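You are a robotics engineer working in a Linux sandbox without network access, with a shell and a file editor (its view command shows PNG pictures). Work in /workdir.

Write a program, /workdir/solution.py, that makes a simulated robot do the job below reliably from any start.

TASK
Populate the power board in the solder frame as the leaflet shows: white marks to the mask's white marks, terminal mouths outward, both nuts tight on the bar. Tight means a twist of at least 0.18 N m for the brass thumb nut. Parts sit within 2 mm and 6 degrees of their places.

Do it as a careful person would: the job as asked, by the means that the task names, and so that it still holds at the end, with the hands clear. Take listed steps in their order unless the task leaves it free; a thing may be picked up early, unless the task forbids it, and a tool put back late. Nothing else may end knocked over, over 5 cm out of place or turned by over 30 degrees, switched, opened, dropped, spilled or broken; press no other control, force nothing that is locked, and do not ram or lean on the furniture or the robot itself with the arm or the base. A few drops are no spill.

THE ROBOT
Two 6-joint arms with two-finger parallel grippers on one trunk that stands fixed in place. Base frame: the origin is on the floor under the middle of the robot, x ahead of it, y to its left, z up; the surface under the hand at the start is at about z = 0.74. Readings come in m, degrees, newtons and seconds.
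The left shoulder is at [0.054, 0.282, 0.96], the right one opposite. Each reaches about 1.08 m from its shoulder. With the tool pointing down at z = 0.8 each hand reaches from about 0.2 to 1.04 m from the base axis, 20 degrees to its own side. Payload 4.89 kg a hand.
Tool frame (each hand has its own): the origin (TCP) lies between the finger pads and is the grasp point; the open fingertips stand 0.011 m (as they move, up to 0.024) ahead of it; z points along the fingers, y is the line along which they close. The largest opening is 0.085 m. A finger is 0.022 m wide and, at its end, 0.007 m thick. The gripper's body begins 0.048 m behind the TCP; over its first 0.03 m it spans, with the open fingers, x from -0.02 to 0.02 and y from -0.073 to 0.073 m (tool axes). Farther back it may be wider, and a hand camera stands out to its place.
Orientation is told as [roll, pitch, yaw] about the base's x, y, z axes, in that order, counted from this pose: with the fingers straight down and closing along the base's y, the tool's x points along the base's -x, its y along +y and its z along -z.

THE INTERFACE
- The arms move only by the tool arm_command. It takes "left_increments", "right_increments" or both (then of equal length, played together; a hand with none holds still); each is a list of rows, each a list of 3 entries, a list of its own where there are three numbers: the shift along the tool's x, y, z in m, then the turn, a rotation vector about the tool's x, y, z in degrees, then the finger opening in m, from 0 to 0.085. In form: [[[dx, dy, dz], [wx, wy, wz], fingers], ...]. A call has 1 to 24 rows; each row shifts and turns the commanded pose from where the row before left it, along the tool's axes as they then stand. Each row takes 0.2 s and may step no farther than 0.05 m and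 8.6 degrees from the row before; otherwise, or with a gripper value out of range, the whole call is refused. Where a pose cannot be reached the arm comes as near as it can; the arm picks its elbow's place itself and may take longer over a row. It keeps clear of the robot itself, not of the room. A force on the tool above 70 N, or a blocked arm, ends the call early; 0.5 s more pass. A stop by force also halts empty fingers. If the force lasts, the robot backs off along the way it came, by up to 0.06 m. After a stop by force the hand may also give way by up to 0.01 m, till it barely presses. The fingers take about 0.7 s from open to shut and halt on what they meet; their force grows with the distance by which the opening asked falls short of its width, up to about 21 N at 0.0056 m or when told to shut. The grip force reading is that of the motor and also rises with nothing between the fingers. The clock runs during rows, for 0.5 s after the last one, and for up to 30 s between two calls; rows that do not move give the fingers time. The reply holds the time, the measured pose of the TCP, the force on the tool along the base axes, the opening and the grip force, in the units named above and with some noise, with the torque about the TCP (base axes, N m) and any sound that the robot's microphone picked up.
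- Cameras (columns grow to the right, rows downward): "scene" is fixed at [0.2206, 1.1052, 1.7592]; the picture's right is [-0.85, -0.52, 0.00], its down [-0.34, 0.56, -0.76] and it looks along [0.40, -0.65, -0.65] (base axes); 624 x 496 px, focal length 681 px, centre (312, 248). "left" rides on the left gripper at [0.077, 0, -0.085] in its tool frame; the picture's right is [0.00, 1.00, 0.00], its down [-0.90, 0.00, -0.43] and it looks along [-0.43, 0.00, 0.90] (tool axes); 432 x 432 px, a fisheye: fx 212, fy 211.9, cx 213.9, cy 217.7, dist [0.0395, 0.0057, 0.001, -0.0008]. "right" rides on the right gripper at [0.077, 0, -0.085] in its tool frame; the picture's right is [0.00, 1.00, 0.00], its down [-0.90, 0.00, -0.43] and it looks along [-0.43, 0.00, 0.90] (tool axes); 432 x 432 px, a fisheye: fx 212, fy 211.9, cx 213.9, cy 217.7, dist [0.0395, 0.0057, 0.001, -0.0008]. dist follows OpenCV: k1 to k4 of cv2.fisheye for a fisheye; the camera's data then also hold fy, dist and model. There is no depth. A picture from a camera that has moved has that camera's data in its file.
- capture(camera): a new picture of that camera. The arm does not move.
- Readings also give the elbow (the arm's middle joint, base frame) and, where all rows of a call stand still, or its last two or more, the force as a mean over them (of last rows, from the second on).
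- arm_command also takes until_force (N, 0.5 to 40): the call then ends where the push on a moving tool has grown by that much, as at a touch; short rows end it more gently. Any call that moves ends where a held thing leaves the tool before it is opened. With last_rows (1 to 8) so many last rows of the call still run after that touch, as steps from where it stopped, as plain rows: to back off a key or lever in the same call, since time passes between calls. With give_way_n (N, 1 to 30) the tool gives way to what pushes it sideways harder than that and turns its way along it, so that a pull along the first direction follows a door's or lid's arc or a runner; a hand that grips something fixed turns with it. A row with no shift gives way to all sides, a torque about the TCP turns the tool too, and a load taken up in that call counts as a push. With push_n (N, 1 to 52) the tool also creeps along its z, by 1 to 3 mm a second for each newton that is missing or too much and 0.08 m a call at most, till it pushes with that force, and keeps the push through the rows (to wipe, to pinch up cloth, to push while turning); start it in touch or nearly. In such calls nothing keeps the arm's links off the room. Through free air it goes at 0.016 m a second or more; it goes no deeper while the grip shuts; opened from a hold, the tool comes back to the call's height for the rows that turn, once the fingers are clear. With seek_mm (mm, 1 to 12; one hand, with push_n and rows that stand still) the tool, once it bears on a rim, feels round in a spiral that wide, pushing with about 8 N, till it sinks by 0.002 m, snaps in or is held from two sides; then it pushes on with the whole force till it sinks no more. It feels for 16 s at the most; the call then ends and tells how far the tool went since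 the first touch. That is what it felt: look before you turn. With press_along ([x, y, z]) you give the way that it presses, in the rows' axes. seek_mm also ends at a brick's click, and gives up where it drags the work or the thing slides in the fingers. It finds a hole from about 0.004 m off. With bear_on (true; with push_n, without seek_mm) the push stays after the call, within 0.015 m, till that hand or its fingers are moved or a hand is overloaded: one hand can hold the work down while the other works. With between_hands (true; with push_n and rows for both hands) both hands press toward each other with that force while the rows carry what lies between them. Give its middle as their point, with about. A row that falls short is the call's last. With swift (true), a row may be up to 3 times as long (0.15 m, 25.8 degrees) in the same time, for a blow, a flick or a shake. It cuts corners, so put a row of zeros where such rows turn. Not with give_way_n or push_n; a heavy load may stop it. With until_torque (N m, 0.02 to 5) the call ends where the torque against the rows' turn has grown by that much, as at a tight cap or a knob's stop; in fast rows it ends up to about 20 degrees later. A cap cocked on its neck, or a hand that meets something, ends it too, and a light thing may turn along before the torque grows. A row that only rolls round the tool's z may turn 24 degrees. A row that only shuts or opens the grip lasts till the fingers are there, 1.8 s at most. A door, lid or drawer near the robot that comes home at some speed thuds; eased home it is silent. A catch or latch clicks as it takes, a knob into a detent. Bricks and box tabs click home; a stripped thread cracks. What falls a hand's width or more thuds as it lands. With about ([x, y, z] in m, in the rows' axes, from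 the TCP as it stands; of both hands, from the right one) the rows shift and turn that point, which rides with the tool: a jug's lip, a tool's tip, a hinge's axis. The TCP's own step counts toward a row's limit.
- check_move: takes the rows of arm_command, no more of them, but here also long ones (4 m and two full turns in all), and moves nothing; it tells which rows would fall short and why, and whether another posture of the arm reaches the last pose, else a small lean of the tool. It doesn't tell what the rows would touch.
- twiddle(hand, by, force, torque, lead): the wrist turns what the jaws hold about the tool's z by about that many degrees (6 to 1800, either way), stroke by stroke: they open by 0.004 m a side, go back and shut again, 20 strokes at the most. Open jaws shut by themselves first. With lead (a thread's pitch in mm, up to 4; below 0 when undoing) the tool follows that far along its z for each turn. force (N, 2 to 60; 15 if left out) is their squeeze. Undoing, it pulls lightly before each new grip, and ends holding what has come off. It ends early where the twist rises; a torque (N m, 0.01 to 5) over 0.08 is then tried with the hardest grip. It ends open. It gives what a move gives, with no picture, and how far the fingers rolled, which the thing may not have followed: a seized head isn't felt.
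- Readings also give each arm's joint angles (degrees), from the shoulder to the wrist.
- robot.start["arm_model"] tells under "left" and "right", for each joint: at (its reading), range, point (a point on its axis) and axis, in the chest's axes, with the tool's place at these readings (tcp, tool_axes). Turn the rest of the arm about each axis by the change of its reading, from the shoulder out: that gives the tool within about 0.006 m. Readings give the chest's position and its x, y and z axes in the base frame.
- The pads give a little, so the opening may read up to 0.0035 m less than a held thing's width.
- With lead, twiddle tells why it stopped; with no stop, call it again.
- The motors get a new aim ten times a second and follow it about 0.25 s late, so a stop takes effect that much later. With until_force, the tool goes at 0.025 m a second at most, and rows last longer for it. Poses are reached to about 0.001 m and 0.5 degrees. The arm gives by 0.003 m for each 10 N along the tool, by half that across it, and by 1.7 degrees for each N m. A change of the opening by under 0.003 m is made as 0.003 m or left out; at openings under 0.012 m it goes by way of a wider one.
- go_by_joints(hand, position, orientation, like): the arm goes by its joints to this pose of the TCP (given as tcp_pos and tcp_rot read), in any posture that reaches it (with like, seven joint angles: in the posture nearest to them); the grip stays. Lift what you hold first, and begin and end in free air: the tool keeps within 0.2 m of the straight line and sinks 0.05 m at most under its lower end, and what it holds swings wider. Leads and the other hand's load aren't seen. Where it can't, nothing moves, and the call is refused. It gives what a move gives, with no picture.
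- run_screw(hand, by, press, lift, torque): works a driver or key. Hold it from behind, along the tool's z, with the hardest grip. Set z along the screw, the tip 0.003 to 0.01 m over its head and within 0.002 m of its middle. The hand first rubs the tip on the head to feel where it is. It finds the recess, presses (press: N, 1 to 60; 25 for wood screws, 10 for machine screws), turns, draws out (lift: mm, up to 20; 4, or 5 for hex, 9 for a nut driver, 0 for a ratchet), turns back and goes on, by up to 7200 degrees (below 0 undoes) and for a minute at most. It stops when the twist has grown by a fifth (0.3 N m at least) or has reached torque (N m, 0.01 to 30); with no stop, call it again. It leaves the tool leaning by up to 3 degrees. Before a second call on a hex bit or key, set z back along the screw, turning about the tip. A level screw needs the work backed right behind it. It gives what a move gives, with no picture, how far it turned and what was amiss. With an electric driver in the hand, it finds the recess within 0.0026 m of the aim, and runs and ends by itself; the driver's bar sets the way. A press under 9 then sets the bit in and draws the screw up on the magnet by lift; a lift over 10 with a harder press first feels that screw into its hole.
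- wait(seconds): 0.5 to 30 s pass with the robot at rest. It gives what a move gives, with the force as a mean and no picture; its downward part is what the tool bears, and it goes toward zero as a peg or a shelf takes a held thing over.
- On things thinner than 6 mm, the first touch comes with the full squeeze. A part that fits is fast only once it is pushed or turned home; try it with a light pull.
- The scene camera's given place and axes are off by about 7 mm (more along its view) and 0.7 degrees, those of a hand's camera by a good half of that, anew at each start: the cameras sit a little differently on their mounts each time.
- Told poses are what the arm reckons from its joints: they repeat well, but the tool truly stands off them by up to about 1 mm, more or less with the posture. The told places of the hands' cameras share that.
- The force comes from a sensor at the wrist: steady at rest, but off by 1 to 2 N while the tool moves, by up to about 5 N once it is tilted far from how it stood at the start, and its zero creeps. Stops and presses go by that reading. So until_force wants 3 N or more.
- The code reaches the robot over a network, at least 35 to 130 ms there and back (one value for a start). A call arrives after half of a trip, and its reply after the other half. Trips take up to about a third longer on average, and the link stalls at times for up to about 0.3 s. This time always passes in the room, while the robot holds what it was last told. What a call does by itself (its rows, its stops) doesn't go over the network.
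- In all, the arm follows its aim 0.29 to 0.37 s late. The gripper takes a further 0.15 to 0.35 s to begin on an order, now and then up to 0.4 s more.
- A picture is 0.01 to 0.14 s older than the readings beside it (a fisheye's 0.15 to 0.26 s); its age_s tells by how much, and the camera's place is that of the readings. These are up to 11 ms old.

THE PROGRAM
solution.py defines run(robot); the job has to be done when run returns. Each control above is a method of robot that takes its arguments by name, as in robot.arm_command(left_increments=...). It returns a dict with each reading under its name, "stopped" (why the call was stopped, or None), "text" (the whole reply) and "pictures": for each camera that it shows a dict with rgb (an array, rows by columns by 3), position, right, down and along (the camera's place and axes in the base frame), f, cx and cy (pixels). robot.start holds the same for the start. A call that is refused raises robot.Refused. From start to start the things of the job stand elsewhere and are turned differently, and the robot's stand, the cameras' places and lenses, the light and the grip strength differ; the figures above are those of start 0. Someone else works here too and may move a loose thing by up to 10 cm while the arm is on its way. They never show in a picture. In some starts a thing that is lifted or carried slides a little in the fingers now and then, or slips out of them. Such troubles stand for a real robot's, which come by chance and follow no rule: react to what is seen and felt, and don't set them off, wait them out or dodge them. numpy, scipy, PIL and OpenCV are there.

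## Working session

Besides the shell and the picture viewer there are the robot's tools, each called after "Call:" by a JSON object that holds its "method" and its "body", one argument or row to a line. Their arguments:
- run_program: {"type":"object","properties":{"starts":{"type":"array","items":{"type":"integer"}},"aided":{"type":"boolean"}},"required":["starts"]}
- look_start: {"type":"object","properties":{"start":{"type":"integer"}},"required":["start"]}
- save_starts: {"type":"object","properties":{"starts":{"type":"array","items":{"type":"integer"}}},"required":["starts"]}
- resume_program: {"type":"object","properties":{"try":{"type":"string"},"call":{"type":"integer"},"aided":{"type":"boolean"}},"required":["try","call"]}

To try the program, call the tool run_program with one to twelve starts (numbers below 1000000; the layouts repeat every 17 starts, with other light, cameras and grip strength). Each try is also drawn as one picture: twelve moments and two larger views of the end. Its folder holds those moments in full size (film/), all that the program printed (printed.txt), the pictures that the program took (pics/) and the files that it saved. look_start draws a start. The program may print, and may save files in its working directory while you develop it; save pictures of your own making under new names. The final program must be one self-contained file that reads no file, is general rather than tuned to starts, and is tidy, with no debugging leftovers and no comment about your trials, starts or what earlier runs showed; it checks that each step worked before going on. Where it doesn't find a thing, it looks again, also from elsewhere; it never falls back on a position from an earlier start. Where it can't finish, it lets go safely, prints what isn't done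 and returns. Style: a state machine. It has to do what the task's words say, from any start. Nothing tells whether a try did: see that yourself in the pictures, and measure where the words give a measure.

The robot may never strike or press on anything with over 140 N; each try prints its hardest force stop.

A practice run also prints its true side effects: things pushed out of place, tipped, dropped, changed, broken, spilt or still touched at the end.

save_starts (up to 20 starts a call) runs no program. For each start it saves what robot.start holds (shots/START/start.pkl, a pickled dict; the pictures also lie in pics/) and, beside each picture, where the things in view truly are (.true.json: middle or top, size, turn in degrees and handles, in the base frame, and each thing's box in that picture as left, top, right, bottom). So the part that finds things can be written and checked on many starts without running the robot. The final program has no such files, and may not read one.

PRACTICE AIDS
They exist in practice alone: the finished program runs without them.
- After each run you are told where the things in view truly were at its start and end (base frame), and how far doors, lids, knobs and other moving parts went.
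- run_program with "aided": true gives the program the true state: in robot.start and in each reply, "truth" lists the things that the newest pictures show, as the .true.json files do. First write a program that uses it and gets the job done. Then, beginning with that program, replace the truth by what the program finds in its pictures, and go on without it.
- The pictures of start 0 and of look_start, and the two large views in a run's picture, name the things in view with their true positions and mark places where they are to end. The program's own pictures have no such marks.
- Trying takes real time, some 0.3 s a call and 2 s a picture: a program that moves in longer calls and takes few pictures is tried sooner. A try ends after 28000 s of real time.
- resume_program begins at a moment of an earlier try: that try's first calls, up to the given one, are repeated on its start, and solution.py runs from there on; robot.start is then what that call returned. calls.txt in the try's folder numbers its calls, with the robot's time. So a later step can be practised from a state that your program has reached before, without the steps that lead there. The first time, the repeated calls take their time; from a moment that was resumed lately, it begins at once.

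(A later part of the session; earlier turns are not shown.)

```bash
cd /workdir; cat src/h_grips.py src/b_robot_model.py
```

```text
# ---------------------------------------------------------------- choosing grips

NO_WAY = -99.0
PICK_PLAY, PLACE_PLAY = 5 * MM, 2.5 * MM


@lru_cache
def gripper_points(width, play):
    """Points on the edges of a gripper that stands open by play around a thing of this width."""
    points = []
    for k, piece in enumerate(gripper_pieces(width + play)):
        faces = ConvexHull(piece).simplices
        for a, b in {tuple(sorted(pair)) for pair in np.vstack([faces[:, :2], faces[:, 1:], faces[:, ::2]])}:
            if k < 2 and min(piece[a, 2], piece[b, 2]) < piece[:, 2].max() and np.any(piece[a, :2] != piece[b, :2]):
                continue
            step = 0.0025 if k < 4 else 0.008 if k < 11 else 0.02
            points.append(np.linspace(piece[a], piece[b], int(np.linalg.norm(piece[a] - piece[b]) / step) + 2))
    points = np.vstack(points) + (tip_reach(width) - tip_reach(width + play)) * Z
    return points[np.unique(np.round(points / (1.2 * MM)), axis=0, return_index=True)[1]]


@lru_cache
def gripper_boxes(width):
    """Middles and half sizes of boxes that hold the gripper as it comes, shuts, opens and leaves."""
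    boxes = []
    for k, (shut, wide) in enumerate(zip(gripper_pieces(width), gripper_pieces(width + 8 * MM))):
        both, margin = np.vstack([shut, wide, wide - 0.025 * Z]), (0.7 if k < 4 else 3) * MM
        boxes.append([(both.max(0) + both.min(0)) / 2, np.ptp(both, axis=0) / 2 + margin])
    return np.array(boxes, np.float32).transpose(1, 0, 2)


def grippers_clear(steps, width, other_width, count=None):
    """For a stack of poses of one gripper in the frame of another: do their first pieces stay apart?"""
    def parted(R, t, mine, theirs):
        centres, sizes = theirs[0] @ R.transpose(0, 2, 1) + t[:, None], theirs[1] @ abs(R).transpose(0, 2, 1)
        return (abs(centres[:, None] - mine[0][:, None]) > sizes[:, None] + mine[1][:, None]).any(3)

    a, b = gripper_boxes(width)[:, :count], gripper_boxes(other_width)[:, :count]
    R, t = steps[:, :3, :3].astype(np.float32), steps[:, :3, 3].astype(np.float32)
    back = parted(R.transpose(0, 2, 1), -np.einsum("nij,ni->nj", R, t), b, a)
    return (parted(R, t, a, b) | back.transpose(0, 2, 1)).all((1, 2))


class Grips:
    """Ways to hold a thing: tool poses in its frame, the width between the pads, and how firm the hold is."""

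    def __init__(self, tools, widths, merits):
        self.tools, self.widths, self.merits = np.array(tools), np.array(widths), np.array(merits)

    def __getitem__(self, chosen):
        return Grips(self.tools[chosen], self.widths[chosen], self.merits[chosen])


def contact_patch(solid, closing):
    """Points of the face that a pad bears on, moved to the solid's middle plane."""
    across, depth = np.cross(Z, closing), solid @ closing
    face = solid[depth > depth.max() - 0.45 * MM] @ np.array([across, Z]).T
    grid = block(np.arange(-24, 24.1), np.arange(-23.5, 40), [0])[:, :2] * MM + [face[:, 0].mean(), 0]
    grid = grid[inside(face, grid, 0.2 * MM)]
    return grid[:, :1] * across + grid[:, 1:] * Z + (depth.max() + depth.min()) / 2 * closing


def hold_merit(patch, tools, width):
    """For a stack of tool poses: how well the pads hold this patch against turning and pushing."""
    p = np.einsum("npi,nij->npj", patch - tools[:, None, :3, 3], tools[:, :3, :3])
    depth = np.minimum(11 * MM - abs(p[..., 0]), tip_reach(width) - p[..., 2])
    weight = (depth > MM) * (p[..., 2] > tip_reach(width) - 0.036) + 1e-9
    middle = weight @ patch / weight.sum(1)[:, None]
    spread = np.sqrt(np.sum(weight * np.sum((patch - middle[:, None]) ** 2, 2), 1) / weight.sum(1))
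    lever = np.linalg.norm((middle - patch.mean(0))[:, :2], axis=1)
    merit = np.minimum(spread / (4.5 * MM), 1) + 0.5 * np.minimum(depth.max(1) / (8 * MM), 1) - lever / (25 * MM)
    return np.where((depth.max(1) > 3.5 * MM) & (spread > 1.8 * MM), merit, NO_WAY)


@lru_cache
def grips_of(kind):
    tools, widths, merits = [], [], []
    tilts = range(-180, 180, 15) if kind in PARTS else range(-50, 51, 10)
    for closing, solid in kind.faces:
        width, patch = round(float(np.ptp(solid @ closing)), 4), contact_patch(solid, closing)
        width = next((known for known in set(widths) if abs(known - width) < 0.5 * MM), width)
        poses = []
        for tilt in tilts:
            T = axes(closing, -Z, patch.mean(0)) @ turn(Y, tilt)
            first = put(inv(T), patch)[:, 2].min() - 0.5 * MM - tip_reach(width)
            poses += [T @ shift(aside * MM, 0, first + depth * MM)
                      for aside in range(-16, 17, 4) for depth in (5, 7.5, 10, 13, 16, 20, 25)]
        poses = np.array(poses)
        merit = hold_merit(patch, poses, width)
        poses, merit = poses[merit > 0], merit[merit > 0]
        poses, merit = np.concatenate([poses, poses @ turn(Z, 180)]), np.tile(merit, 2)
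        for other in kind.solids:
            if not inside(other, patch.mean(0)[None])[0]:
                corners = np.vstack(gripper_pieces(width)) if kind in LARGE else gripper_points(width, 0.0)[::2]
                points = corners @ poses[:, :3, :3].transpose(0, 2, 1) + poses[:, None, :3, 3]
                clear = (points[..., 2].min(1) > other[:, 2].max() + 3 * MM if kind in LARGE
                         else ~inside(other, points, 0.2 * MM).any(1))
                poses, merit = poses[clear], merit[clear]
        tools, widths, merits = tools + list(poses), widths + [width] * len(poses), merits + list(merit)
    return Grips(tools, widths, merits)


def ease(side, tools):
    """For a stack of tool poses: up to 0 the more easily the arm takes them, NO_WAY if it cannot."""
    q = posture(side, tools)
    value = (np.minimum(q["spare"] / 0.03, 1) - 1) * 0.25 - (q["roll"] / 166) ** 4 * 0.2 - (q["swing"] / 72) ** 4 * 0.3
    return np.where(reaches(side, tools), value, NO_WAY)


def rate(side, T, grips, relief, play, enough):
    """How good each grip is for taking or leaving a thing at pose T; enough is the room that would do."""
    tools = T @ grips.tools
    tilt = np.degrees(np.arccos(np.clip(-tools[:, 2, 2], -1, 1)))
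    value = np.full(len(tools), NO_WAY)
    k = np.flatnonzero(tilt < 56)
    value[k] = (grips.merits[k] - 0.8 * (tilt[k] / 45) ** 2 - 0.6 * abs(tools[k, 2, 1]) * (T[2, 2] < 0.9)
                + np.minimum(ease(side, tools[k]), ease(side, raised(tools[k], 0.03))))
    for width in np.unique(grips.widths):
        points = gripper_points(width, play)
        for sample in (points[points[:, 2] > points[:, 2].max() - MM], points[::7], points) if relief else ():
            k = np.flatnonzero((value > NO_WAY / 2) & (grips.widths == width))
            room = np.concatenate([relief.room(tools[part], sample) for part in np.array_split(k, len(k) // 800 + 1)])
            value[k] += np.where(room > 0, (np.minimum(room / enough, 1) - 1) * (sample is points), NO_WAY)
    return value


def rate_pick(side, thing, grips, relief):
    return rate(side, thing.T, grips, relief, PICK_PLAY, 4 * MM)


def rate_place(side, goals, grips, relief, planning=True):
    """For each grip, the value of the best of these equally good goals, and which that is.

    A plan keeps more room than a grip that has been taken and measured needs.
    """
    sink, play = (1.2 * MM, PLACE_PLAY) if planning else (-0.3 * MM, 0.0)
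    values = np.array([rate(side, raised(goal, -sink), grips, relief, play, 2 * MM) for goal in goals])
    return values.max(0), values.argmax(0)


def meeting(left, right, station):
    """Given both tools' poses in a held thing's frame: its easiest pose over the station, or None."""
    down, across = unit(left[:3, 2] + right[:3, 2]), unit(right[:3, 2] - left[:3, 2])
    poses = np.array([turn(Z, a) @ turn(Y, b) @ turn(X, c) @ axes(Y, -Z) @ inv(axes(across, down))
                      for a in (0, 20, -20, 40, -40) for b in (0, 20, -20, 40, -40) for c in (0, 15, -15)])
    corners = np.vstack([put(tool, np.vstack(gripper_pieces(0.04))) for tool in (left, right)])
    poses[:, :3, 3] = station
    poses[:, 2, 3] = SAFE - (poses[:, 2, :3] @ corners.T).min(1)
    value = -0.003 * np.array([angle_between(poses[0], T) for T in poses]) - 3 * (poses[:, 2, 3] - SAFE)
    for side, tool in zip(SIDES, (left, right)):
        value += np.minimum(ease(side, poses @ tool), ease(side, poses @ tool @ shift(0, 0, -0.09)))
    return poses[np.argmax(value)] if value.max() > NO_WAY / 2 else None


def spread_sample(values, count):
    """Indices of usable values: all of the best ones, and ever fewer of the rest."""
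    order = np.argsort(-values)[:np.sum(values > NO_WAY / 2)]
    return order[np.unique((np.linspace(0, 1, count) ** 2 * (len(order) - 1)).astype(int))] if len(order) else order


def best_handover(side, giving, give_values, taking, take_values, station):
    """The best pair of grips for passing a thing from this side's hand to the other: (value, give, take, pose)."""
    givers = spread_sample(give_values, 260)
    takers = spread_sample(take_values, 260 if len(givers) > 20 else 3000)
    a, b = (index.ravel() for index in np.meshgrid(givers, takers))
    facing = np.sum(giving.tools[a, :3, 2] * taking.tools[b, :3, 2], 1)
    value = give_values[a] + take_values[b] - 0.4 * facing ** 2
    order = np.argsort(-value)
    order = order[(facing[order] < 0.58) & (facing[order] > -0.72)]
    tries = 0
    for chunk in np.array_split(order, len(order) // 1500 + 1):
        steps = np.linalg.inv(giving.tools[a[chunk]]) @ taking.tools[b[chunk]]
        widths = np.c_[giving.widths[a[chunk]], taking.widths[b[chunk]]]
        clear = np.ones(len(chunk), bool)
        for pair in np.unique(widths, axis=0):
            for count in (4, None):
                k = clear & (widths == pair).all(1)
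                clear[k] = grippers_clear(steps[k], *pair, count)
        for k in chunk[clear]:
            tools = [giving.tools[a[k]], taking.tools[b[k]]]
            T, tries = meeting(*(tools if side == "left" else tools[::-1]), station), tries + 1
            if T is not None:
                return value[k], a[k], b[k], T
            if tries > 60:
                return None
    return None


def other_side(side):
    return SIDES[side == "left"]


def plan_carry(world, thing, goals, station=None):
    """The best first grip for bringing a thing to one of the goals: (value, side, grip), or None.

    With a station, the thing may be passed from hand to hand there.
    """
    grips = grips_of(thing.kind)
    here, there = Relief(world, thing.at, thing), Relief(world, goals[0][:3, 3], thing)
    picks = {side: rate_pick(side, thing, grips, here) for side in SIDES}
    places = {side: rate_place(side, goals, grips, there)[0] for side in SIDES}
    plans = []
    for side in SIDES:
        direct = picks[side] + places[side]
        plans.append((direct.max(), side, np.argmax(direct)))
        if station is not None:
            pair = best_handover(side, grips, picks[side], grips, places[other_side(side)], station)
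            plans += [(pair[0] - 0.7, side, pair[1])] if pair else []
    value, side, k = max(plans)
    return (value, side, grips[[k]]) if value > NO_WAY / 2 else None


def open_space(world, skip=(), foam_too=True):
    """A chart of how far each cell is from the table's edge and from the things on it."""
    free = world.open_table().astype(np.uint8)
    for thing in world.things:
        if thing not in skip and (foam_too or thing.kind is not FOAM):
            paint(free, thing.T, thing.kind.corners, 0)
    for pad in [] if foam_too else world.all(FOAM):
        rim = np.zeros_like(free)
        paint(rim, pad.T, FOAM.corners, 1)
        free[rim > cv2.erode(rim, disc(0.002))] = 0
    return cv2.distanceTransform(free, cv2.DIST_L2, 5) * CHART_STEP


def middle_ground(points):
    """Up to 0 the better both arms reach these points from above."""
    return -sum(np.maximum(np.linalg.norm(points[..., :2] - HIP[:2] * [1, s], axis=-1) - 0.84, 0) for s in (1, -1)) * 6


def choose_station(world):
    """A place that both arms reach and where a part that slips lands on the table, off the frame."""
    points = chart_points(0.0)
    space = open_space(world, [thing for thing in world.things if thing.kind is not FRAME])
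    value = np.minimum(space, 0.09) * 12 + middle_ground(points) - 2.5 * abs(points[..., 1]) - (points[..., 0] < 0.64)
    return points[np.unravel_index(np.argmax(value), CHART_SHAPE)]


def resting_spots(world, kind, lie, skip, count=1200):
    """Poses, turned from lie about the upright, at which a thing lies free; and how good each is."""
    small = kind in PARTS
    space, ground = open_space(world, skip, not small), world.heights(world.all(FOAM))
    corners = put(pose(lie[:3, :3]), kind.corners)
    rim = along_loop(corners[hull_order(corners[:, :2])] * [1, 1, 0], 0.008)[0]
    cells = chart_points(ground)[::5, ::5][space[::5, ::5] > 0.008]
    poses, values = [], []
    for yaw in range(0, 360, 30 if small else 15):
        outline = put(turn(Z, yaw), np.vstack([rim, rim * 0.7, rim * 0.35]))
        room = space[chart_cells(cells[:, None] + outline)].min(1)
        for at, gap in zip(cells[room > 0.005], room[room > 0.005]):
            poses.append(pose((turn(Z, yaw) @ lie)[:3, :3], at - corners[:, 2].min() * Z))
            values.append(min(gap / (0.03 if small else 0.015), 1) + middle_ground(at) * (1 if small else 0.2)
                          - np.linalg.norm((at - lie[:3, 3])[:2]))
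    best = np.argsort(-np.array(values))[:count * 3][::3]
    return np.array(poses).reshape(-1, 4, 4)[best], np.array(values)[best]


def best_reach(side, poses, grips, values):
    """For a stack of poses of a thing: the best value that this arm gets there with one of these grips."""
    k = spread_sample(values, 40)
    tools = poses[:, None] @ grips.tools[k]
    return np.max(values[k] + ease(side, tools), 1, initial=NO_WAY)


def plan_shift(world, thing, goals, station):
    """A free spot to put a thing down first, from which it can be brought to a goal: (spot, plan), or None."""
    grips = grips_of(thing.kind)
    poses, values = resting_spots(world, thing.kind, thing.T, [thing] * (thing.kind in LARGE))
    here = Relief(world, thing.at, thing)
    values = values + np.maximum(*(best_reach(side, poses, grips, rate_pick(side, thing, grips, here))
                                   for side in SIDES))
    if goals and thing.kind in LARGE:
        there = Relief(world, goals[0][:3, 3], thing)
        ends = {side: rate_place(side, goals, grips, there)[0] for side in SIDES}
        values = values + np.maximum(*(best_reach(side, poses, grips, ends[side]) for side in SIDES))
    was, tried = thing.T, []
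    for spot in poses[np.argsort(-values)[:np.sum(values > NO_WAY / 2)]]:
        if len(tried) < 6 and all(apart(spot, T) > 0.03 or angle_between(spot, T) > 40 for T in tried):
            tried.append(spot)
            plan, thing.T = plan_carry(world, thing, [spot]), spot
            onward = plan and (not goals or plan_carry(world, thing, goals, station))
            thing.T = was
            if onward:
                return spot, plan
    return None


def choose_gazes(world, side, target, distance, count):
    """Tool poses that show a point from well spread sides, in the order of the wrist's roll; and their worth."""
    choices = [(yaw, tilt, distance * far) for yaw in range(-180, 180, 20) for tilt in (-10, 5, 20, 32, 44)
               for far in (1, 1.2, 1.5)]
    tools = np.array([gaze(target, *choice) for choice in choices])
    points = gripper_points(WIDEST, 0.0)[::3]
    value = ease(side, tools) - np.array([abs(tilt - 20) / 60 + 1.2 * (far / distance - 1) for _, tilt, far in choices])
    low = (tools[:, 2, :3] @ points.T).min(1) + tools[:, 2, 3]
    value[(low < LOW) | (world.leaflet_room(points @ tools[:, :3, :3].transpose(0, 2, 1)
                                            + tools[:, None, :3, 3]).min(1) < 0.012)] = NO_WAY
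    rays = unit(tools[:, :3, :3] @ LENS + tools[:, :3, 3] - target)
    chosen, spread, worth = [], np.ones(len(tools)), 0.0
    while len(chosen) < count and value.max() > NO_WAY / 2:
        chosen.append(np.argmax(value + 2.2 * spread))
        worth += 3 + value[chosen[-1]] + 2.2 * spread[chosen[-1]]
        spread = np.minimum(spread, np.linalg.norm(rays - rays[chosen[-1]], axis=1) * (count / 3.3))
    return sorted(tools[chosen], key=lambda T: posture(side, T)["roll"]), worth

# ---------------------------------------------------------------- the arms and the grippers

SIDES = ("left", "right")
HAND_DOWN = np.diag([-1.0, 1.0, -1.0])
LENS = np.array([0.077, 0.0, -0.085])
LENS_AXES = np.array([[0, 1, 0], [-0.9027, 0, -0.4302], [-0.4302, 0, 0.9027]]).T
HIP = np.array([0.06, 0.42, 0.96])
UPPER_ARM, FOREARM, ARM_OFFSET, WRIST_LINK, TOOL_LENGTH = 0.425, 0.392, 0.134, 0.1, 0.242
WIDEST = 0.085


def tool_pose(position, rpy):
    return pose(Rotation.from_euler("xyz", rpy, degrees=True).as_matrix() @ HAND_DOWN, position)


def posture(side, T):
    """Inverse kinematics for a stack of tool poses: the joints that matter and the places of the links."""
    mirror = np.array([1, 1 if side == "left" else -1, 1])
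    x, z = T[..., :3, 0] * mirror, T[..., :3, 2] * mirror
    centre = T[..., :3, 3] * mirror - TOOL_LENGTH * z - HIP
    radius = np.maximum(np.hypot(centre[..., 0], centre[..., 1]), ARM_OFFSET)
    heading = np.degrees(np.arctan2(centre[..., 1], centre[..., 0]) + np.arcsin(ARM_OFFSET / radius))
    out, across = around(heading), around(heading + 90)
    link = unit(np.cross(z, across))
    wrist = centre - WRIST_LINK * link
    far, high = np.sum(wrist * out, -1), wrist[..., 2]
    stretch = np.hypot(far, high)
    bend = np.arccos(np.clip((stretch ** 2 - UPPER_ARM ** 2 - FOREARM ** 2) / (2 * UPPER_ARM * FOREARM), -1, 1))
    lean = np.arctan2(far, high) - np.arctan2(FOREARM * np.sin(bend), UPPER_ARM + FOREARM * np.cos(bend))
    elbow = UPPER_ARM * (out * np.sin(lean)[..., None] + Z * np.cos(lean)[..., None])
    return dict(spare=np.minimum(UPPER_ARM + FOREARM - stretch, stretch - 0.25),
                swing=np.degrees(np.arcsin(np.clip(np.sum(z * across, -1), -1, 1))),
                nod=np.degrees(np.arctan2(link[..., 2], np.sum(link * out, -1))),
                roll=np.degrees(np.arctan2(np.sum(x * np.cross(z, link), -1), -np.sum(x * link, -1))),
                centre=(centre + HIP) * mirror, wrist=(wrist + HIP) * mirror,
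                elbow=(elbow + HIP) * mirror, across=across * mirror)


def reaches(side, T, spare=0.006):
    q = posture(side, T)
    return (q["spare"] > spare) & (abs(q["swing"]) < 72) & (abs(q["nod"]) < 80) & (abs(q["roll"]) < 166)


def tip_reach(gap):
    """How far the fingertips stand ahead of the TCP at this opening."""
    return np.sqrt(0.0571 ** 2 - (gap / 2 - 0.0055) ** 2) - 0.0325


def block(xs, ys, zs):
    return np.array([[x, y, z] for x in xs for y in ys for z in zs], float)


def drum(radius, z0, z1, sides=32, at=(0, 0)):
    ring = around(np.arange(sides) * 360 / sides) * radius + [*at, 0]
    return np.vstack([ring + z0 * Z, ring + z1 * Z])


def gripper_pieces(gap):
    """The gripper as convex pieces (their corners in the tool frame); the two pads come first."""
    h, tip = gap / 2 / MM, tip_reach(gap) / MM
    knuckle = -68 - 20 * (gap / WIDEST) ** 1.3
    finger = [
        block((-11, 11), (h, h + 7), (tip - 38, tip)),
        np.vstack([block((-8, 8), (h + 6, h + 11.5), [tip - 5.5]), block((-9, 9), (h + 6, h + 14.5), (tip - 15, tip - 38))]),
        np.vstack([block((-10, 10), (h + 6, h + 14.5), [tip - 29]),
                   block((-13.5, 13.5), (h + 1, h + 31), (tip - 47, tip - 56))]),
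        np.vstack([block((-18, 18), (h + 1.5, h + 14), (tip - 39, tip - 50)), block((-20, 20), (7, 20), (-72, -84))]),
        np.vstack([block((-12, 12), (h + 19, h + 31), (tip - 46, tip - 56)),
                   block((-12, 12), (30, 69), (knuckle - 7, knuckle + 6))])]
    pieces = [piece * [1, sign, 1] for piece in finger for sign in (1, -1)]
    pieces += [np.vstack([block((-17, 17), (-22, 22), [-51]), block((-20, 20), (-42, 42), (-82, -100))]),
               drum(39, -290, -97, 12),
               block((-58, -30), (-20, 20), (-140, -88)),
               block((-17, 17), (-17, 17), (-36, -2)) @ LENS_AXES.T + LENS / MM,
               np.vstack([block([36], (-8, 8), (-132, -118)), block([85], (-8, 8), (-108, -94))])]
    return [piece * MM for piece in pieces]
```

```bash
cd /workdir; cat src/c_fitting.py src/e_finding.py
```

```text
# ---------------------------------------------------------------- pictures and outline fitting


def hull_order(points):
    return cv2.convexHull(np.asarray(points, np.float32), returnPoints=False).ravel()


def along_loop(corners, step, trim=0.0):
    """Evenly spread points on a closed line, and the line's direction at each."""
    span = np.roll(corners, -1, 0) - corners
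    length = np.linalg.norm(span, axis=1)
    ends = np.cumsum(length)
    s = np.arange(step / 2, ends[-1], step)
    k = np.searchsorted(ends, s)
    rest = ends[k] - s
    keep = (length[k] < 4 * trim) | (np.minimum(rest, length[k] - rest) >= trim)
    way = unit(span[k])
    return (corners[k] + way * (length[k] - rest)[:, None])[keep], way[keep]


def hull_seen_from(corners, eye):
    """The corners of a convex body that make up its outline, in order."""
    ahead = unit(corners.mean(0) - eye)
    side = unit(np.cross(ahead, [0.6, 0.48, 0.64] if abs(ahead @ [0.6, 0.48, 0.64]) < 0.9 else X))
    ray = corners - eye
    depth = np.maximum(ray @ ahead, 1e-3)
    return corners[hull_order(1000 * np.c_[ray @ side, ray @ np.cross(ahead, side)] / depth[:, None])]


class Body:
    """A convex body, told by its corners; its edges in a picture are its outline."""

    def __init__(self, corners, tone=None, step=0.8):
        self.corners, self.tone, self.step = corners * MM, tone, step * MM

    def edges(self, eye):
        points, way = along_loop(hull_seen_from(self.corners, eye), self.step, 1.2 * MM)
        outward = unit(np.cross(way, points - eye))
        return points, way, outward * np.sign(np.sum(outward * (points - self.corners.mean(0)), 1))[:, None]


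class Rim:
    """The edge of a plate or of a hole in it; levels are the (outward step, height) of its profile."""

    def __init__(self, outline, levels, tone, hole=False, step=2.5):
        self.points, self.way = along_loop(np.c_[outline, np.zeros(len(outline))] * MM, step * MM, 1.2 * MM)
        self.outward = np.cross(self.way, Z) * (-1 if hole else 1)
        self.levels, self.tone = np.array(levels, float) * MM, tone

    def edges(self, eye):
        ray = eye - self.points - self.levels[0, 1] * Z
        slope = np.sum(ray * self.outward, 1) / np.maximum(ray[:, 2], 1e-3)
        level = self.levels[np.argmax(self.levels[:, 0] - slope[:, None] * self.levels[:, 1], 1)]
        return self.points + self.outward * level[:, :1] + Z * level[:, 1:], self.way, self.outward


class Print:
    """Straight borders of white print: each is (from, to, the way out of the white, the face's normal)."""

    tone = (1, 1, 1)

    def __init__(self, *borders):
        rows = [(np.linspace(a, b, int(np.linalg.norm(np.subtract(a, b)) / 0.7)) * MM, unit(np.subtract(b, a)), out, up)
                for a, b, out, up in borders]
        self.points, self.way, self.outward, self.normal = (
            np.vstack([np.broadcast_to(row[i], row[0].shape) for row in rows]) for i in range(4))

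    def edges(self, eye):
        facing = np.sum(unit(eye - self.points) * self.normal, 1) > 0.35
        return self.points[facing], self.way[facing], self.outward[facing]


def oblong(width, depth, at=(0, 0)):
    return np.array([[-1, -1], [1, -1], [1, 1], [-1, 1]]) * [width / 2, depth / 2] + at


def circle(diameter, at=(0, 0)):
    return around(np.arange(0, 360, 7.5))[:, :2] * diameter / 2 + at


TABLE_COLOUR = np.array([190.0, 190.0, 169.0])


def all_of(*terms):
    return np.clip(np.minimum.reduce(terms), -1, 1)


def colour_evidence(rgb, name):
    """From -1 to 1: how surely each pixel of a balanced picture has the named colour."""
    r, g, b = np.moveaxis(rgb + 10, -1, 0)
    warm, cool, light = np.log(r / g), np.log(b / g), np.maximum(np.maximum(r, g), b) - 10
    rules = dict(
        table=lambda: all_of((0.075 - np.hypot(warm, cool + 0.115)) / 0.025, (light - 80) / 20),
        white=lambda: all_of((0.13 - abs(warm)) / 0.04, (0.11 - abs(cool - 0.05)) / 0.03, (light - 110) / 25),
        grey=lambda: all_of((0.13 - abs(cool - warm - 0.14)) / 0.06, (0.11 - abs(warm + 0.06)) / 0.04,
                            (light - 50) / 25),
        black=lambda: all_of((92 - light) / 25, (0.5 - abs(warm)) / 0.15, (0.6 - abs(cool)) / 0.15),
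        slate=lambda: all_of((135 - light) / 25, (0.45 - abs(warm)) / 0.1, (0.25 - abs(cool - 0.15)) / 0.08),
        red=lambda: all_of((warm - 0.52) / 0.15, (cool + 0.45) / 0.15, (0.3 - cool) / 0.15),
        pink=lambda: all_of((0.17 - abs(warm - 0.29)) / 0.06, (0.13 - abs(cool - 0.09)) / 0.05, (light - 110) / 25),
        purple=lambda: all_of((cool - 0.3) / 0.12, (warm - 0.02) / 0.1, (light - 45) / 20),
        blue=lambda: all_of((cool - 0.2) / 0.08, (-0.17 - warm) / 0.12, (light - 70) / 20),
        green=lambda: all_of((-0.22 - warm) / 0.12, (0.08 - cool) / 0.08, (light - 55) / 20),
        orange=lambda: all_of((warm - 0.2) / 0.08, (-0.25 - cool) / 0.12, (cool + 0.35 + 2.2 * warm) / 0.2),
        brass=lambda: all_of((-0.28 - 2.4 * abs(warm - 0.12) - cool) / 0.15, (light - 55) / 20))
    return np.maximum.reduce([rules[word]() for word in name.split()]).astype(np.float32)


class View:
    """One picture of a hand camera with its pose, and the part of it that nothing blocks."""

    def __init__(self, picture, mount=np.eye(4)):
        self.rgb = picture["rgb"].astype(np.float32)
        self.maps = {}
        u, _, vt = np.linalg.svd(np.array([picture[k] for k in ("right", "down", "along")], float).T)
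        self.told = pose(u @ vt, picture["position"])
        self.focal = np.array([picture["f"], picture["fy"]])
        self.middle = np.array([picture["cx"], picture["cy"]])
        self.bend = np.r_[np.asarray(picture["dist"])[::-1], 1.0]
        self.free = np.zeros(self.rgb.shape[:2], np.uint8)
        cv2.circle(self.free, tuple(np.round(self.middle).astype(int)), int(self.focal[0] * 1.08), 1, -1)
        self.free[:4] = self.free[-4:] = self.free[:, :4] = self.free[:, -4:] = 0
        self.mount(mount)

    def mount(self, correction):
        self.T = self.told @ correction
        self.eye = self.T[:3, 3]

    def table_tint(self, start, widths):
        """The logs of the table's red and blue over its green, and its green, as this camera shows them."""
        sample = cv2.blur(self.rgb, (3, 3))[::4, ::4][self.free[::4, ::4] > 0]
        sample = sample[sample.min(1) > 70]
        tint, found, green = np.log(sample[:, ::2] / sample[:, 1:2]), start, 185.0
        for width in widths:
            near = np.linalg.norm(tint - found, axis=1) < width
            if near.sum() > 400:
                found, green = np.median(tint[near], 0), np.median(sample[near, 1])
        return found, green

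    def balance(self, cast):
        """Scale the colours so that the table gets its standard colour."""
        green = self.table_tint(cast, (0.04, 0.03))[1]
        self.rgb *= (TABLE_COLOUR / green / np.exp([cast[0], 0, cast[1]])).astype(np.float32)

    def map(self, name):
        """A picture-sized map: "light", "ridge" (thin light lines) or the evidence for some colours."""
        if name not in self.maps:
            if name == "light":
                self.maps[name] = self.rgb.min(2)
            elif name == "ridge":
                thin = cv2.morphologyEx(self.map("light"), cv2.MORPH_TOPHAT, np.ones((5, 5), np.uint8))
                self.maps[name] = cv2.dilate(thin, cv2.getStructuringElement(cv2.MORPH_CROSS, (3, 3)))
            else:
                self.maps[name] = colour_evidence(cv2.GaussianBlur(self.rgb, (0, 0), 0.6), name)
        return self.maps[name]

    def pixels(self, Q):
        """Where points given in the camera's frame show."""
        r = np.hypot(Q[..., 0], Q[..., 1]) + 1e-12
        off = np.minimum(np.arctan2(r, Q[..., 2]), 1.9)
        return self.middle + self.focal * Q[..., :2] * (off * np.polyval(self.bend, off * off) / r)[..., None]

    def project(self, points):
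        return self.pixels(put(inv(self.T), points))

    def without(self, bodies, margin=2):
        """The same view with the pixels of these convex bodies marked as blocked."""
        other = copy.copy(self)
        other.free = self.free.copy()
        for corners in bodies:
            if put(inv(self.T), corners)[:, 2].max() > 0.005:
                rim = self.project(along_loop(hull_seen_from(corners, self.eye), 1.5 * MM)[0])
                rim = [np.round(rim * 8).astype(np.int32)]
                cv2.fillPoly(other.free, rim, 0, shift=3)
                cv2.polylines(other.free, rim, True, 0, 2 * margin + 1, shift=3)
        return other

    def read(self, image, uv, how=cv2.INTER_LINEAR):
        grid = uv.reshape(-1, uv.shape[-2], 2).astype(np.float32)
        return cv2.remap(image, grid, None, how).reshape(uv.shape[:-1] + image.shape[2:])

    def clear(self, uv):
        return self.read(self.free, uv, cv2.INTER_NEAREST) > 0

    def find_edges(self, T, piece, reach):
        """Search across each model edge for the picture's edge: (points, normals, offsets, number sought)."""
        points, way, outward = piece.edges(put(inv(T), self.eye))
        if not len(points):
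            return points, np.zeros((0, 2)), np.zeros(0), 0
        uv = self.project(put(T, points))
        along = unit(self.project(put(T, points + 1e-4 * way)) - uv)
        normal = along[:, ::-1] * [1, -1]
        normal *= np.sign(np.sum(normal * (self.project(put(T, points + 1e-4 * outward)) - uv), 1))[:, None]
        s = np.arange(-reach - 1, reach + 1.01, 0.5)
        line = uv[:, None] + s[:, None] * normal[:, None]
        colours = sum(self.read(self.rgb, line + k * along[:, None], cv2.INTER_CUBIC) for k in (-1, 0, 1)) / 3
        change = colours[:, :-2] - colours[:, 2:]
        rise = np.linalg.norm(change, axis=2) if piece.tone is None else change @ unit(np.array(piece.tone))
        inner = rise[:, 1:-1]
        peaks = inner * (inner >= rise[:, :-2]) * (inner >= rise[:, 2:]) * self.clear(line)[:, 2:-2]
        best = np.argmax(peaks * np.exp(-0.7 * (s[2:-2] / reach) ** 2), 1)
        rows = np.arange(len(best))
        a, b, c = rise[rows, best], rise[rows, best + 1], rise[rows, best + 2]
        offset = s[best + 2] + 0.25 * np.clip((a - c) / np.minimum(a - 2 * b + c, -1e-6), -1, 1)
        seen = self.clear(uv)
        ok = seen & (peaks[rows, best] > 7)
        return points[ok], normal[ok], (np.sum(normal * uv, 1) + offset)[ok], int(seen.sum())


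def fit_outline(views, pieces, place, spread, reaches_px=(5, 3, 2, 1.5), mount=None):
    """Fit parameters so that the model's edges meet the pictures' edges.

    place(x, k) is the model's pose for view k and spread the prior deviation of each parameter;
    mount(x), if given, is the camera's correction. Returns x and the share of edge points that agree.
    """
    spread = np.asarray(spread, float)
    x, share = np.zeros(len(spread)), 0.0

    def camera(view, x):
        return view.T if mount is None else view.told @ mount(x)

    def misfit(x):
        return np.concatenate([np.sum(view.pixels(put(inv(camera(view, x)) @ place(x, k), points)) * normal, 1) - level
                               for k, (view, (points, normal, level)) in enumerate(zip(views, found))])

    for reach in reaches_px:
        found, sought = [], 0
        for k, view in enumerate(views):
            T = view.T @ inv(camera(view, x)) @ place(x, k)
            hits = [view.find_edges(T, piece, reach) for piece in pieces]
            found.append([np.concatenate([hit[i] for hit in hits]) for i in range(3)])
            sought += sum(hit[3] for hit in hits)
        r = misfit(x)
        if len(r) < 8:
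            return x, 0.0
        slope = np.stack([(misfit(x + 1e-5 * e) - r) / 1e-5 for e in np.eye(len(x))], 1)
        step = np.zeros(len(x))
        for width in np.geomspace(0.6 * reach, max(0.2 * reach, 0.4), 8):
            weight = 0.7 / (1 + ((r + slope @ step) / width) ** 2) ** 2 / width ** 2
            step = -np.linalg.solve(slope.T @ (weight[:, None] * slope) + np.diag(spread ** -2.0),
                                    slope.T @ (weight * r) + x * spread ** -2.0)
        x = x + step
        share = np.sum(abs(misfit(x)) < 0.7) / max(sought, 1)
    return x, share



# ---------------------------------------------------------------- finding things in pictures

TABLE = 0.74
CHART_CORNER, CHART_STEP, CHART_SHAPE = np.array([0.48, -0.72]), 0.002, (400, 780)


def chart_points(height):
    cells = np.stack(np.indices(CHART_SHAPE), -1) * CHART_STEP + CHART_CORNER
    return np.dstack([cells, np.zeros(CHART_SHAPE) + TABLE + height])


def chart_cells(points):
    """The (row, column) of the table chart under each point."""
    cells = np.round((np.asarray(points)[..., :2] - CHART_CORNER) / CHART_STEP).astype(int)
    return tuple(np.clip(cells[..., i], 0, CHART_SHAPE[i] - 1) for i in (0, 1))


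def chart(views, height, colour):
    """The evidence for a colour at some height over the table, from all views; steep views count most."""
    points = chart_points(height)
    total, weights = np.zeros(CHART_SHAPE, np.float32), np.full(CHART_SHAPE, 2e-3, np.float32)
    for view in views:
        near = np.argwhere(unit(view.eye - points[::4, ::4])[..., 2] > 0.55) * 4
        if len(near):
            part = tuple(slice(near[:, i].min(), near[:, i].max() + 1) for i in (0, 1))
            uv = view.project(points[part])
            weight = view.clear(uv) * np.maximum(unit(view.eye - points[part])[..., 2] - 0.55, 0) ** 2
            weights[part] += weight
            total[part] += weight * view.read(view.map(colour), uv)
    return total / weights


def paint(image, T, corners, value=1.0, margin=0.0):
    """Fill the outline of a convex body, seen from above, into a chart."""
    cells = ((put(T, corners)[:, :2] - CHART_CORNER) / CHART_STEP)[:, ::-1]
    rim = [np.round(cells[hull_order(cells)] * 8).astype(np.int32)]
    cv2.fillPoly(image, rim, value, shift=3)
    if margin:
        cv2.polylines(image, rim, True, value, int(2 * margin / CHART_STEP) + 1, shift=3)


def disc(radius):
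    return cv2.getStructuringElement(cv2.MORPH_ELLIPSE, (2 * int(round(radius / CHART_STEP)) + 1,) * 2)


def match_shape(evidence, filled, empty, yaws):
    """The level pose at which some solids best cover the evidence and others stay off it, and how well (up to 1)."""
    half = 2 * int(np.abs(np.vstack(empty)[:, :2]).max() / CHART_STEP * 0.72) + 1
    middle = CHART_CORNER + (half - 0.5) * CHART_STEP

    def coarse(image):
        return cv2.resize(image, None, fx=0.5, fy=0.5, interpolation=cv2.INTER_AREA)

    best, evidence = (None, -9.0), coarse(evidence)
    for yaw in yaws:
        shapes = np.zeros((2, 2 * half, 2 * half), np.float32)
        for shape, solids in zip(shapes, (filled, empty)):
            for solid in solids:
                paint(shape, flat(*middle, 0, yaw), solid)
        on, off = coarse(shapes[0]), coarse(np.maximum(shapes[1] - shapes[0], 0))
        score = cv2.filter2D(evidence, -1, 0.65 * on / on.sum() - 0.35 * off / off.sum(), borderType=cv2.BORDER_CONSTANT)
        cell = np.unravel_index(np.argmax(score), score.shape)
        if score[cell] > best[1]:
            best = (flat(*(CHART_CORNER + (2 * np.array(cell) + 0.5) * CHART_STEP), TABLE, yaw), score[cell])
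    return best


def match_flat(kind, evidence):
    """Where a large flat thing lies on a chart of its colour, but for a half turn."""
    wider = [solid + np.sign(solid - solid.mean(0)) * 0.012 for solid in kind.solids]
    T, score = match_shape(evidence, kind.solids, wider, np.arange(0, 180, 3))
    return shift(0, 0, -kind.bottom) @ T, score


def nudged(T, x):
    """The pose, shifted and turned about its own origin by a small step along the outer axes."""
    return pose(twist(x)[:3, :3] @ T[:3, :3], T[:3, 3] + x[:3])


def refine(kind, T, views, play, lean, reaches_px=(4, 3, 2, 1.5), prints=False):
    """Fit a pose to the edges, free by about play (m) along and lean (rad) about the base's axes."""
    spread = np.r_[np.broadcast_to(play, 3), np.broadcast_to(lean, 3)]
    x, share = fit_outline(views, kind.edges + kind.prints * prints, lambda x, k: nudged(T, x), spread, reaches_px)
    return nudged(T, x), share


def orient(kind, T, views, trust=0.0):
    """Of the poses with this outline, the one that the cues speak for, and by how much over any unlike one."""
    if not kind.cues:
        return T, 9.0
    poses = T @ kind.turns
    alike = np.array([turn(Z, yaw)[:3, :3] for yaw in kind.alike])

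    def like(P):
        return np.einsum("kij,nij->kn", P[:3, :3] @ alike, poses[:, :3, :3]).max(0) > 2.4

    votes = sum(cue.judge(views, poses) for cue in kind.cues) + trust * like(T) - 1e-3 * (np.arange(len(poses)) > 0)
    best = poses[np.argmax(votes)]
    return best, votes.max() - votes[~like(best)].max()


def part_evidence(view, kind):
    """Like the view's map of the kind's colour, but white print does not count against it."""
    if not kind.pale:
        return view.map(kind.colour)
    return np.maximum(view.map(kind.colour), 0.6 * view.map("white") - 0.4)


def inside(corners, points, margin=0.0):
    planes = ConvexHull(corners).equations
    near = ((points >= corners.min(0) - margin) & (points <= corners.max(0) + margin)).all(-1)
    near[near] = (points[near] @ planes[:, :-1].T + planes[:, -1]).max(-1) <= margin
    return near


@lru_cache
def probe_points(kind):
    """Points just inside a part's surface, and points just outside it."""
    cloud = np.random.default_rng(0).uniform(-0.026, 0.026, (20000, 3))
    depth = [np.any([inside(solid, cloud, margin * MM) for solid in kind.solids], 0) for margin in (-3, -1, 2, 4)]
    return cloud[depth[1] & ~depth[0]][:70], cloud[depth[3] & ~depth[2]][:50]


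def guesses(kind, views, near, span, ground, count):
    """Rough poses at which the part fills the space that has its colour in all views."""
    step, reach = 0.0015, 0.026
    corner = np.r_[near[:2] - span - reach, TABLE - 0.02]
    shape = (int(2 * (span + reach) / step) + 3,) * 2 + (int((ground + 0.075) / step) + 3,)
    voxels = (np.stack(np.indices(shape), -1) * step + corner).reshape(shape[0], -1, 3)
    total, seen, least = 0.0, 0.3, 1.0
    for view in views:
        uv = view.project(voxels)
        value, clear = view.read(part_evidence(view, kind), uv), view.clear(uv)
        total, seen, least = total + value * clear, seen + clear, np.minimum(least, np.where(clear, value, 1))
    fill, spill = (total / seen).ravel().astype(np.float32), least.ravel().astype(np.float32)
    strides = np.array([shape[1] * shape[2], shape[2], 1])
    offsets = np.arange(-span, span + 1e-6, step)
    lifts = np.arange(-0.0015, ground + 0.0061, step)
    within, without = probe_points(kind)
    leans = [(0, 0)] + [(lean, way) for lean in (14, 28) for way in range(0, 360, 60)]
    found = []
    for rest in kind.rests:
        level = kind.round and abs(rest[2, 2]) > 0.99
        for yaw in range(0, 1 if level else 180 if kind.cues else 360, 15):
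            for lean, way in leans:
                R = turn(Z, yaw) @ turn(around(float(way)), lean) @ rest
                places = np.stack(np.meshgrid(offsets + near[0], offsets + near[1],
                                              TABLE + lifts - put(R, np.vstack(kind.solids))[:, 2].min()), -1)
                cells = np.round((places.reshape(-1, 3) - corner) / step).astype(int)
                a, b = (np.round(put(R, points) / step).astype(int) @ strides for points in (within, without))
                start = (cells @ strides)[:, None]
                score = fill.take(start + a, mode="clip").mean(1) - 0.5 * spill.take(start + b, mode="clip").mean(1)
                k = np.argmax(score)
                found.append((score[k] - 0.002 * lean, shift(corner + cells[k] * step) @ R))
    chosen = []
    for score, T in sorted(found, key=lambda item: -item[0])[:80]:
        if len(chosen) < count and all(outline_gap(kind, T, other) > 0.0028 for other in chosen):
            chosen.append(T)
    return chosen


def outline_gap(kind, A, B, ways=unit(np.random.default_rng(1).normal(size=(60, 3)))):
    """How far apart the surfaces of a part at two poses lie at most."""
    a, b = ((put(T, np.vstack(kind.solids)) @ ways.T).max(0) for T in (A, B))
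    return abs(a - b).max()


def likeness(kind, T, views):
    """For each view, from -1 to 1: does the part's colour fill its outline and end there?"""
    marks = []
    for view in views:
        points, _, outward = Body(np.vstack([edge.corners for edge in kind.edges]) / MM).edges(put(inv(T), view.eye))
        rings = np.stack([points * 0.3, points * 0.65, points - 1.5 * MM * outward, points + 2.2 * MM * outward])
        uv = view.project(put(T, rings))
        value, clear = view.read(part_evidence(view, kind), uv), view.clear(uv)
        marks.append(np.sum(value * clear * [[0.15], [0.2], [0.3], [-0.35]]) / len(points) / max(clear.mean(), 0.5))
    return np.array(marks)


def locate_part(kind, views, near, span=0.012, ground=0.0, count=5):
    """The best pose of a part of this kind near a point, and its merit (above 1 for a good fit)."""
    best = (None, -9.0)
    for T in guesses(kind, views, near, span, ground, count):
        T, share = refine(kind, T, views, 0.002, 0.12, (3, 2, 1.5))
        merit = share + likeness(kind, T, views).mean()
        if merit > best[1]:
            best = (T, merit)
    return best
```

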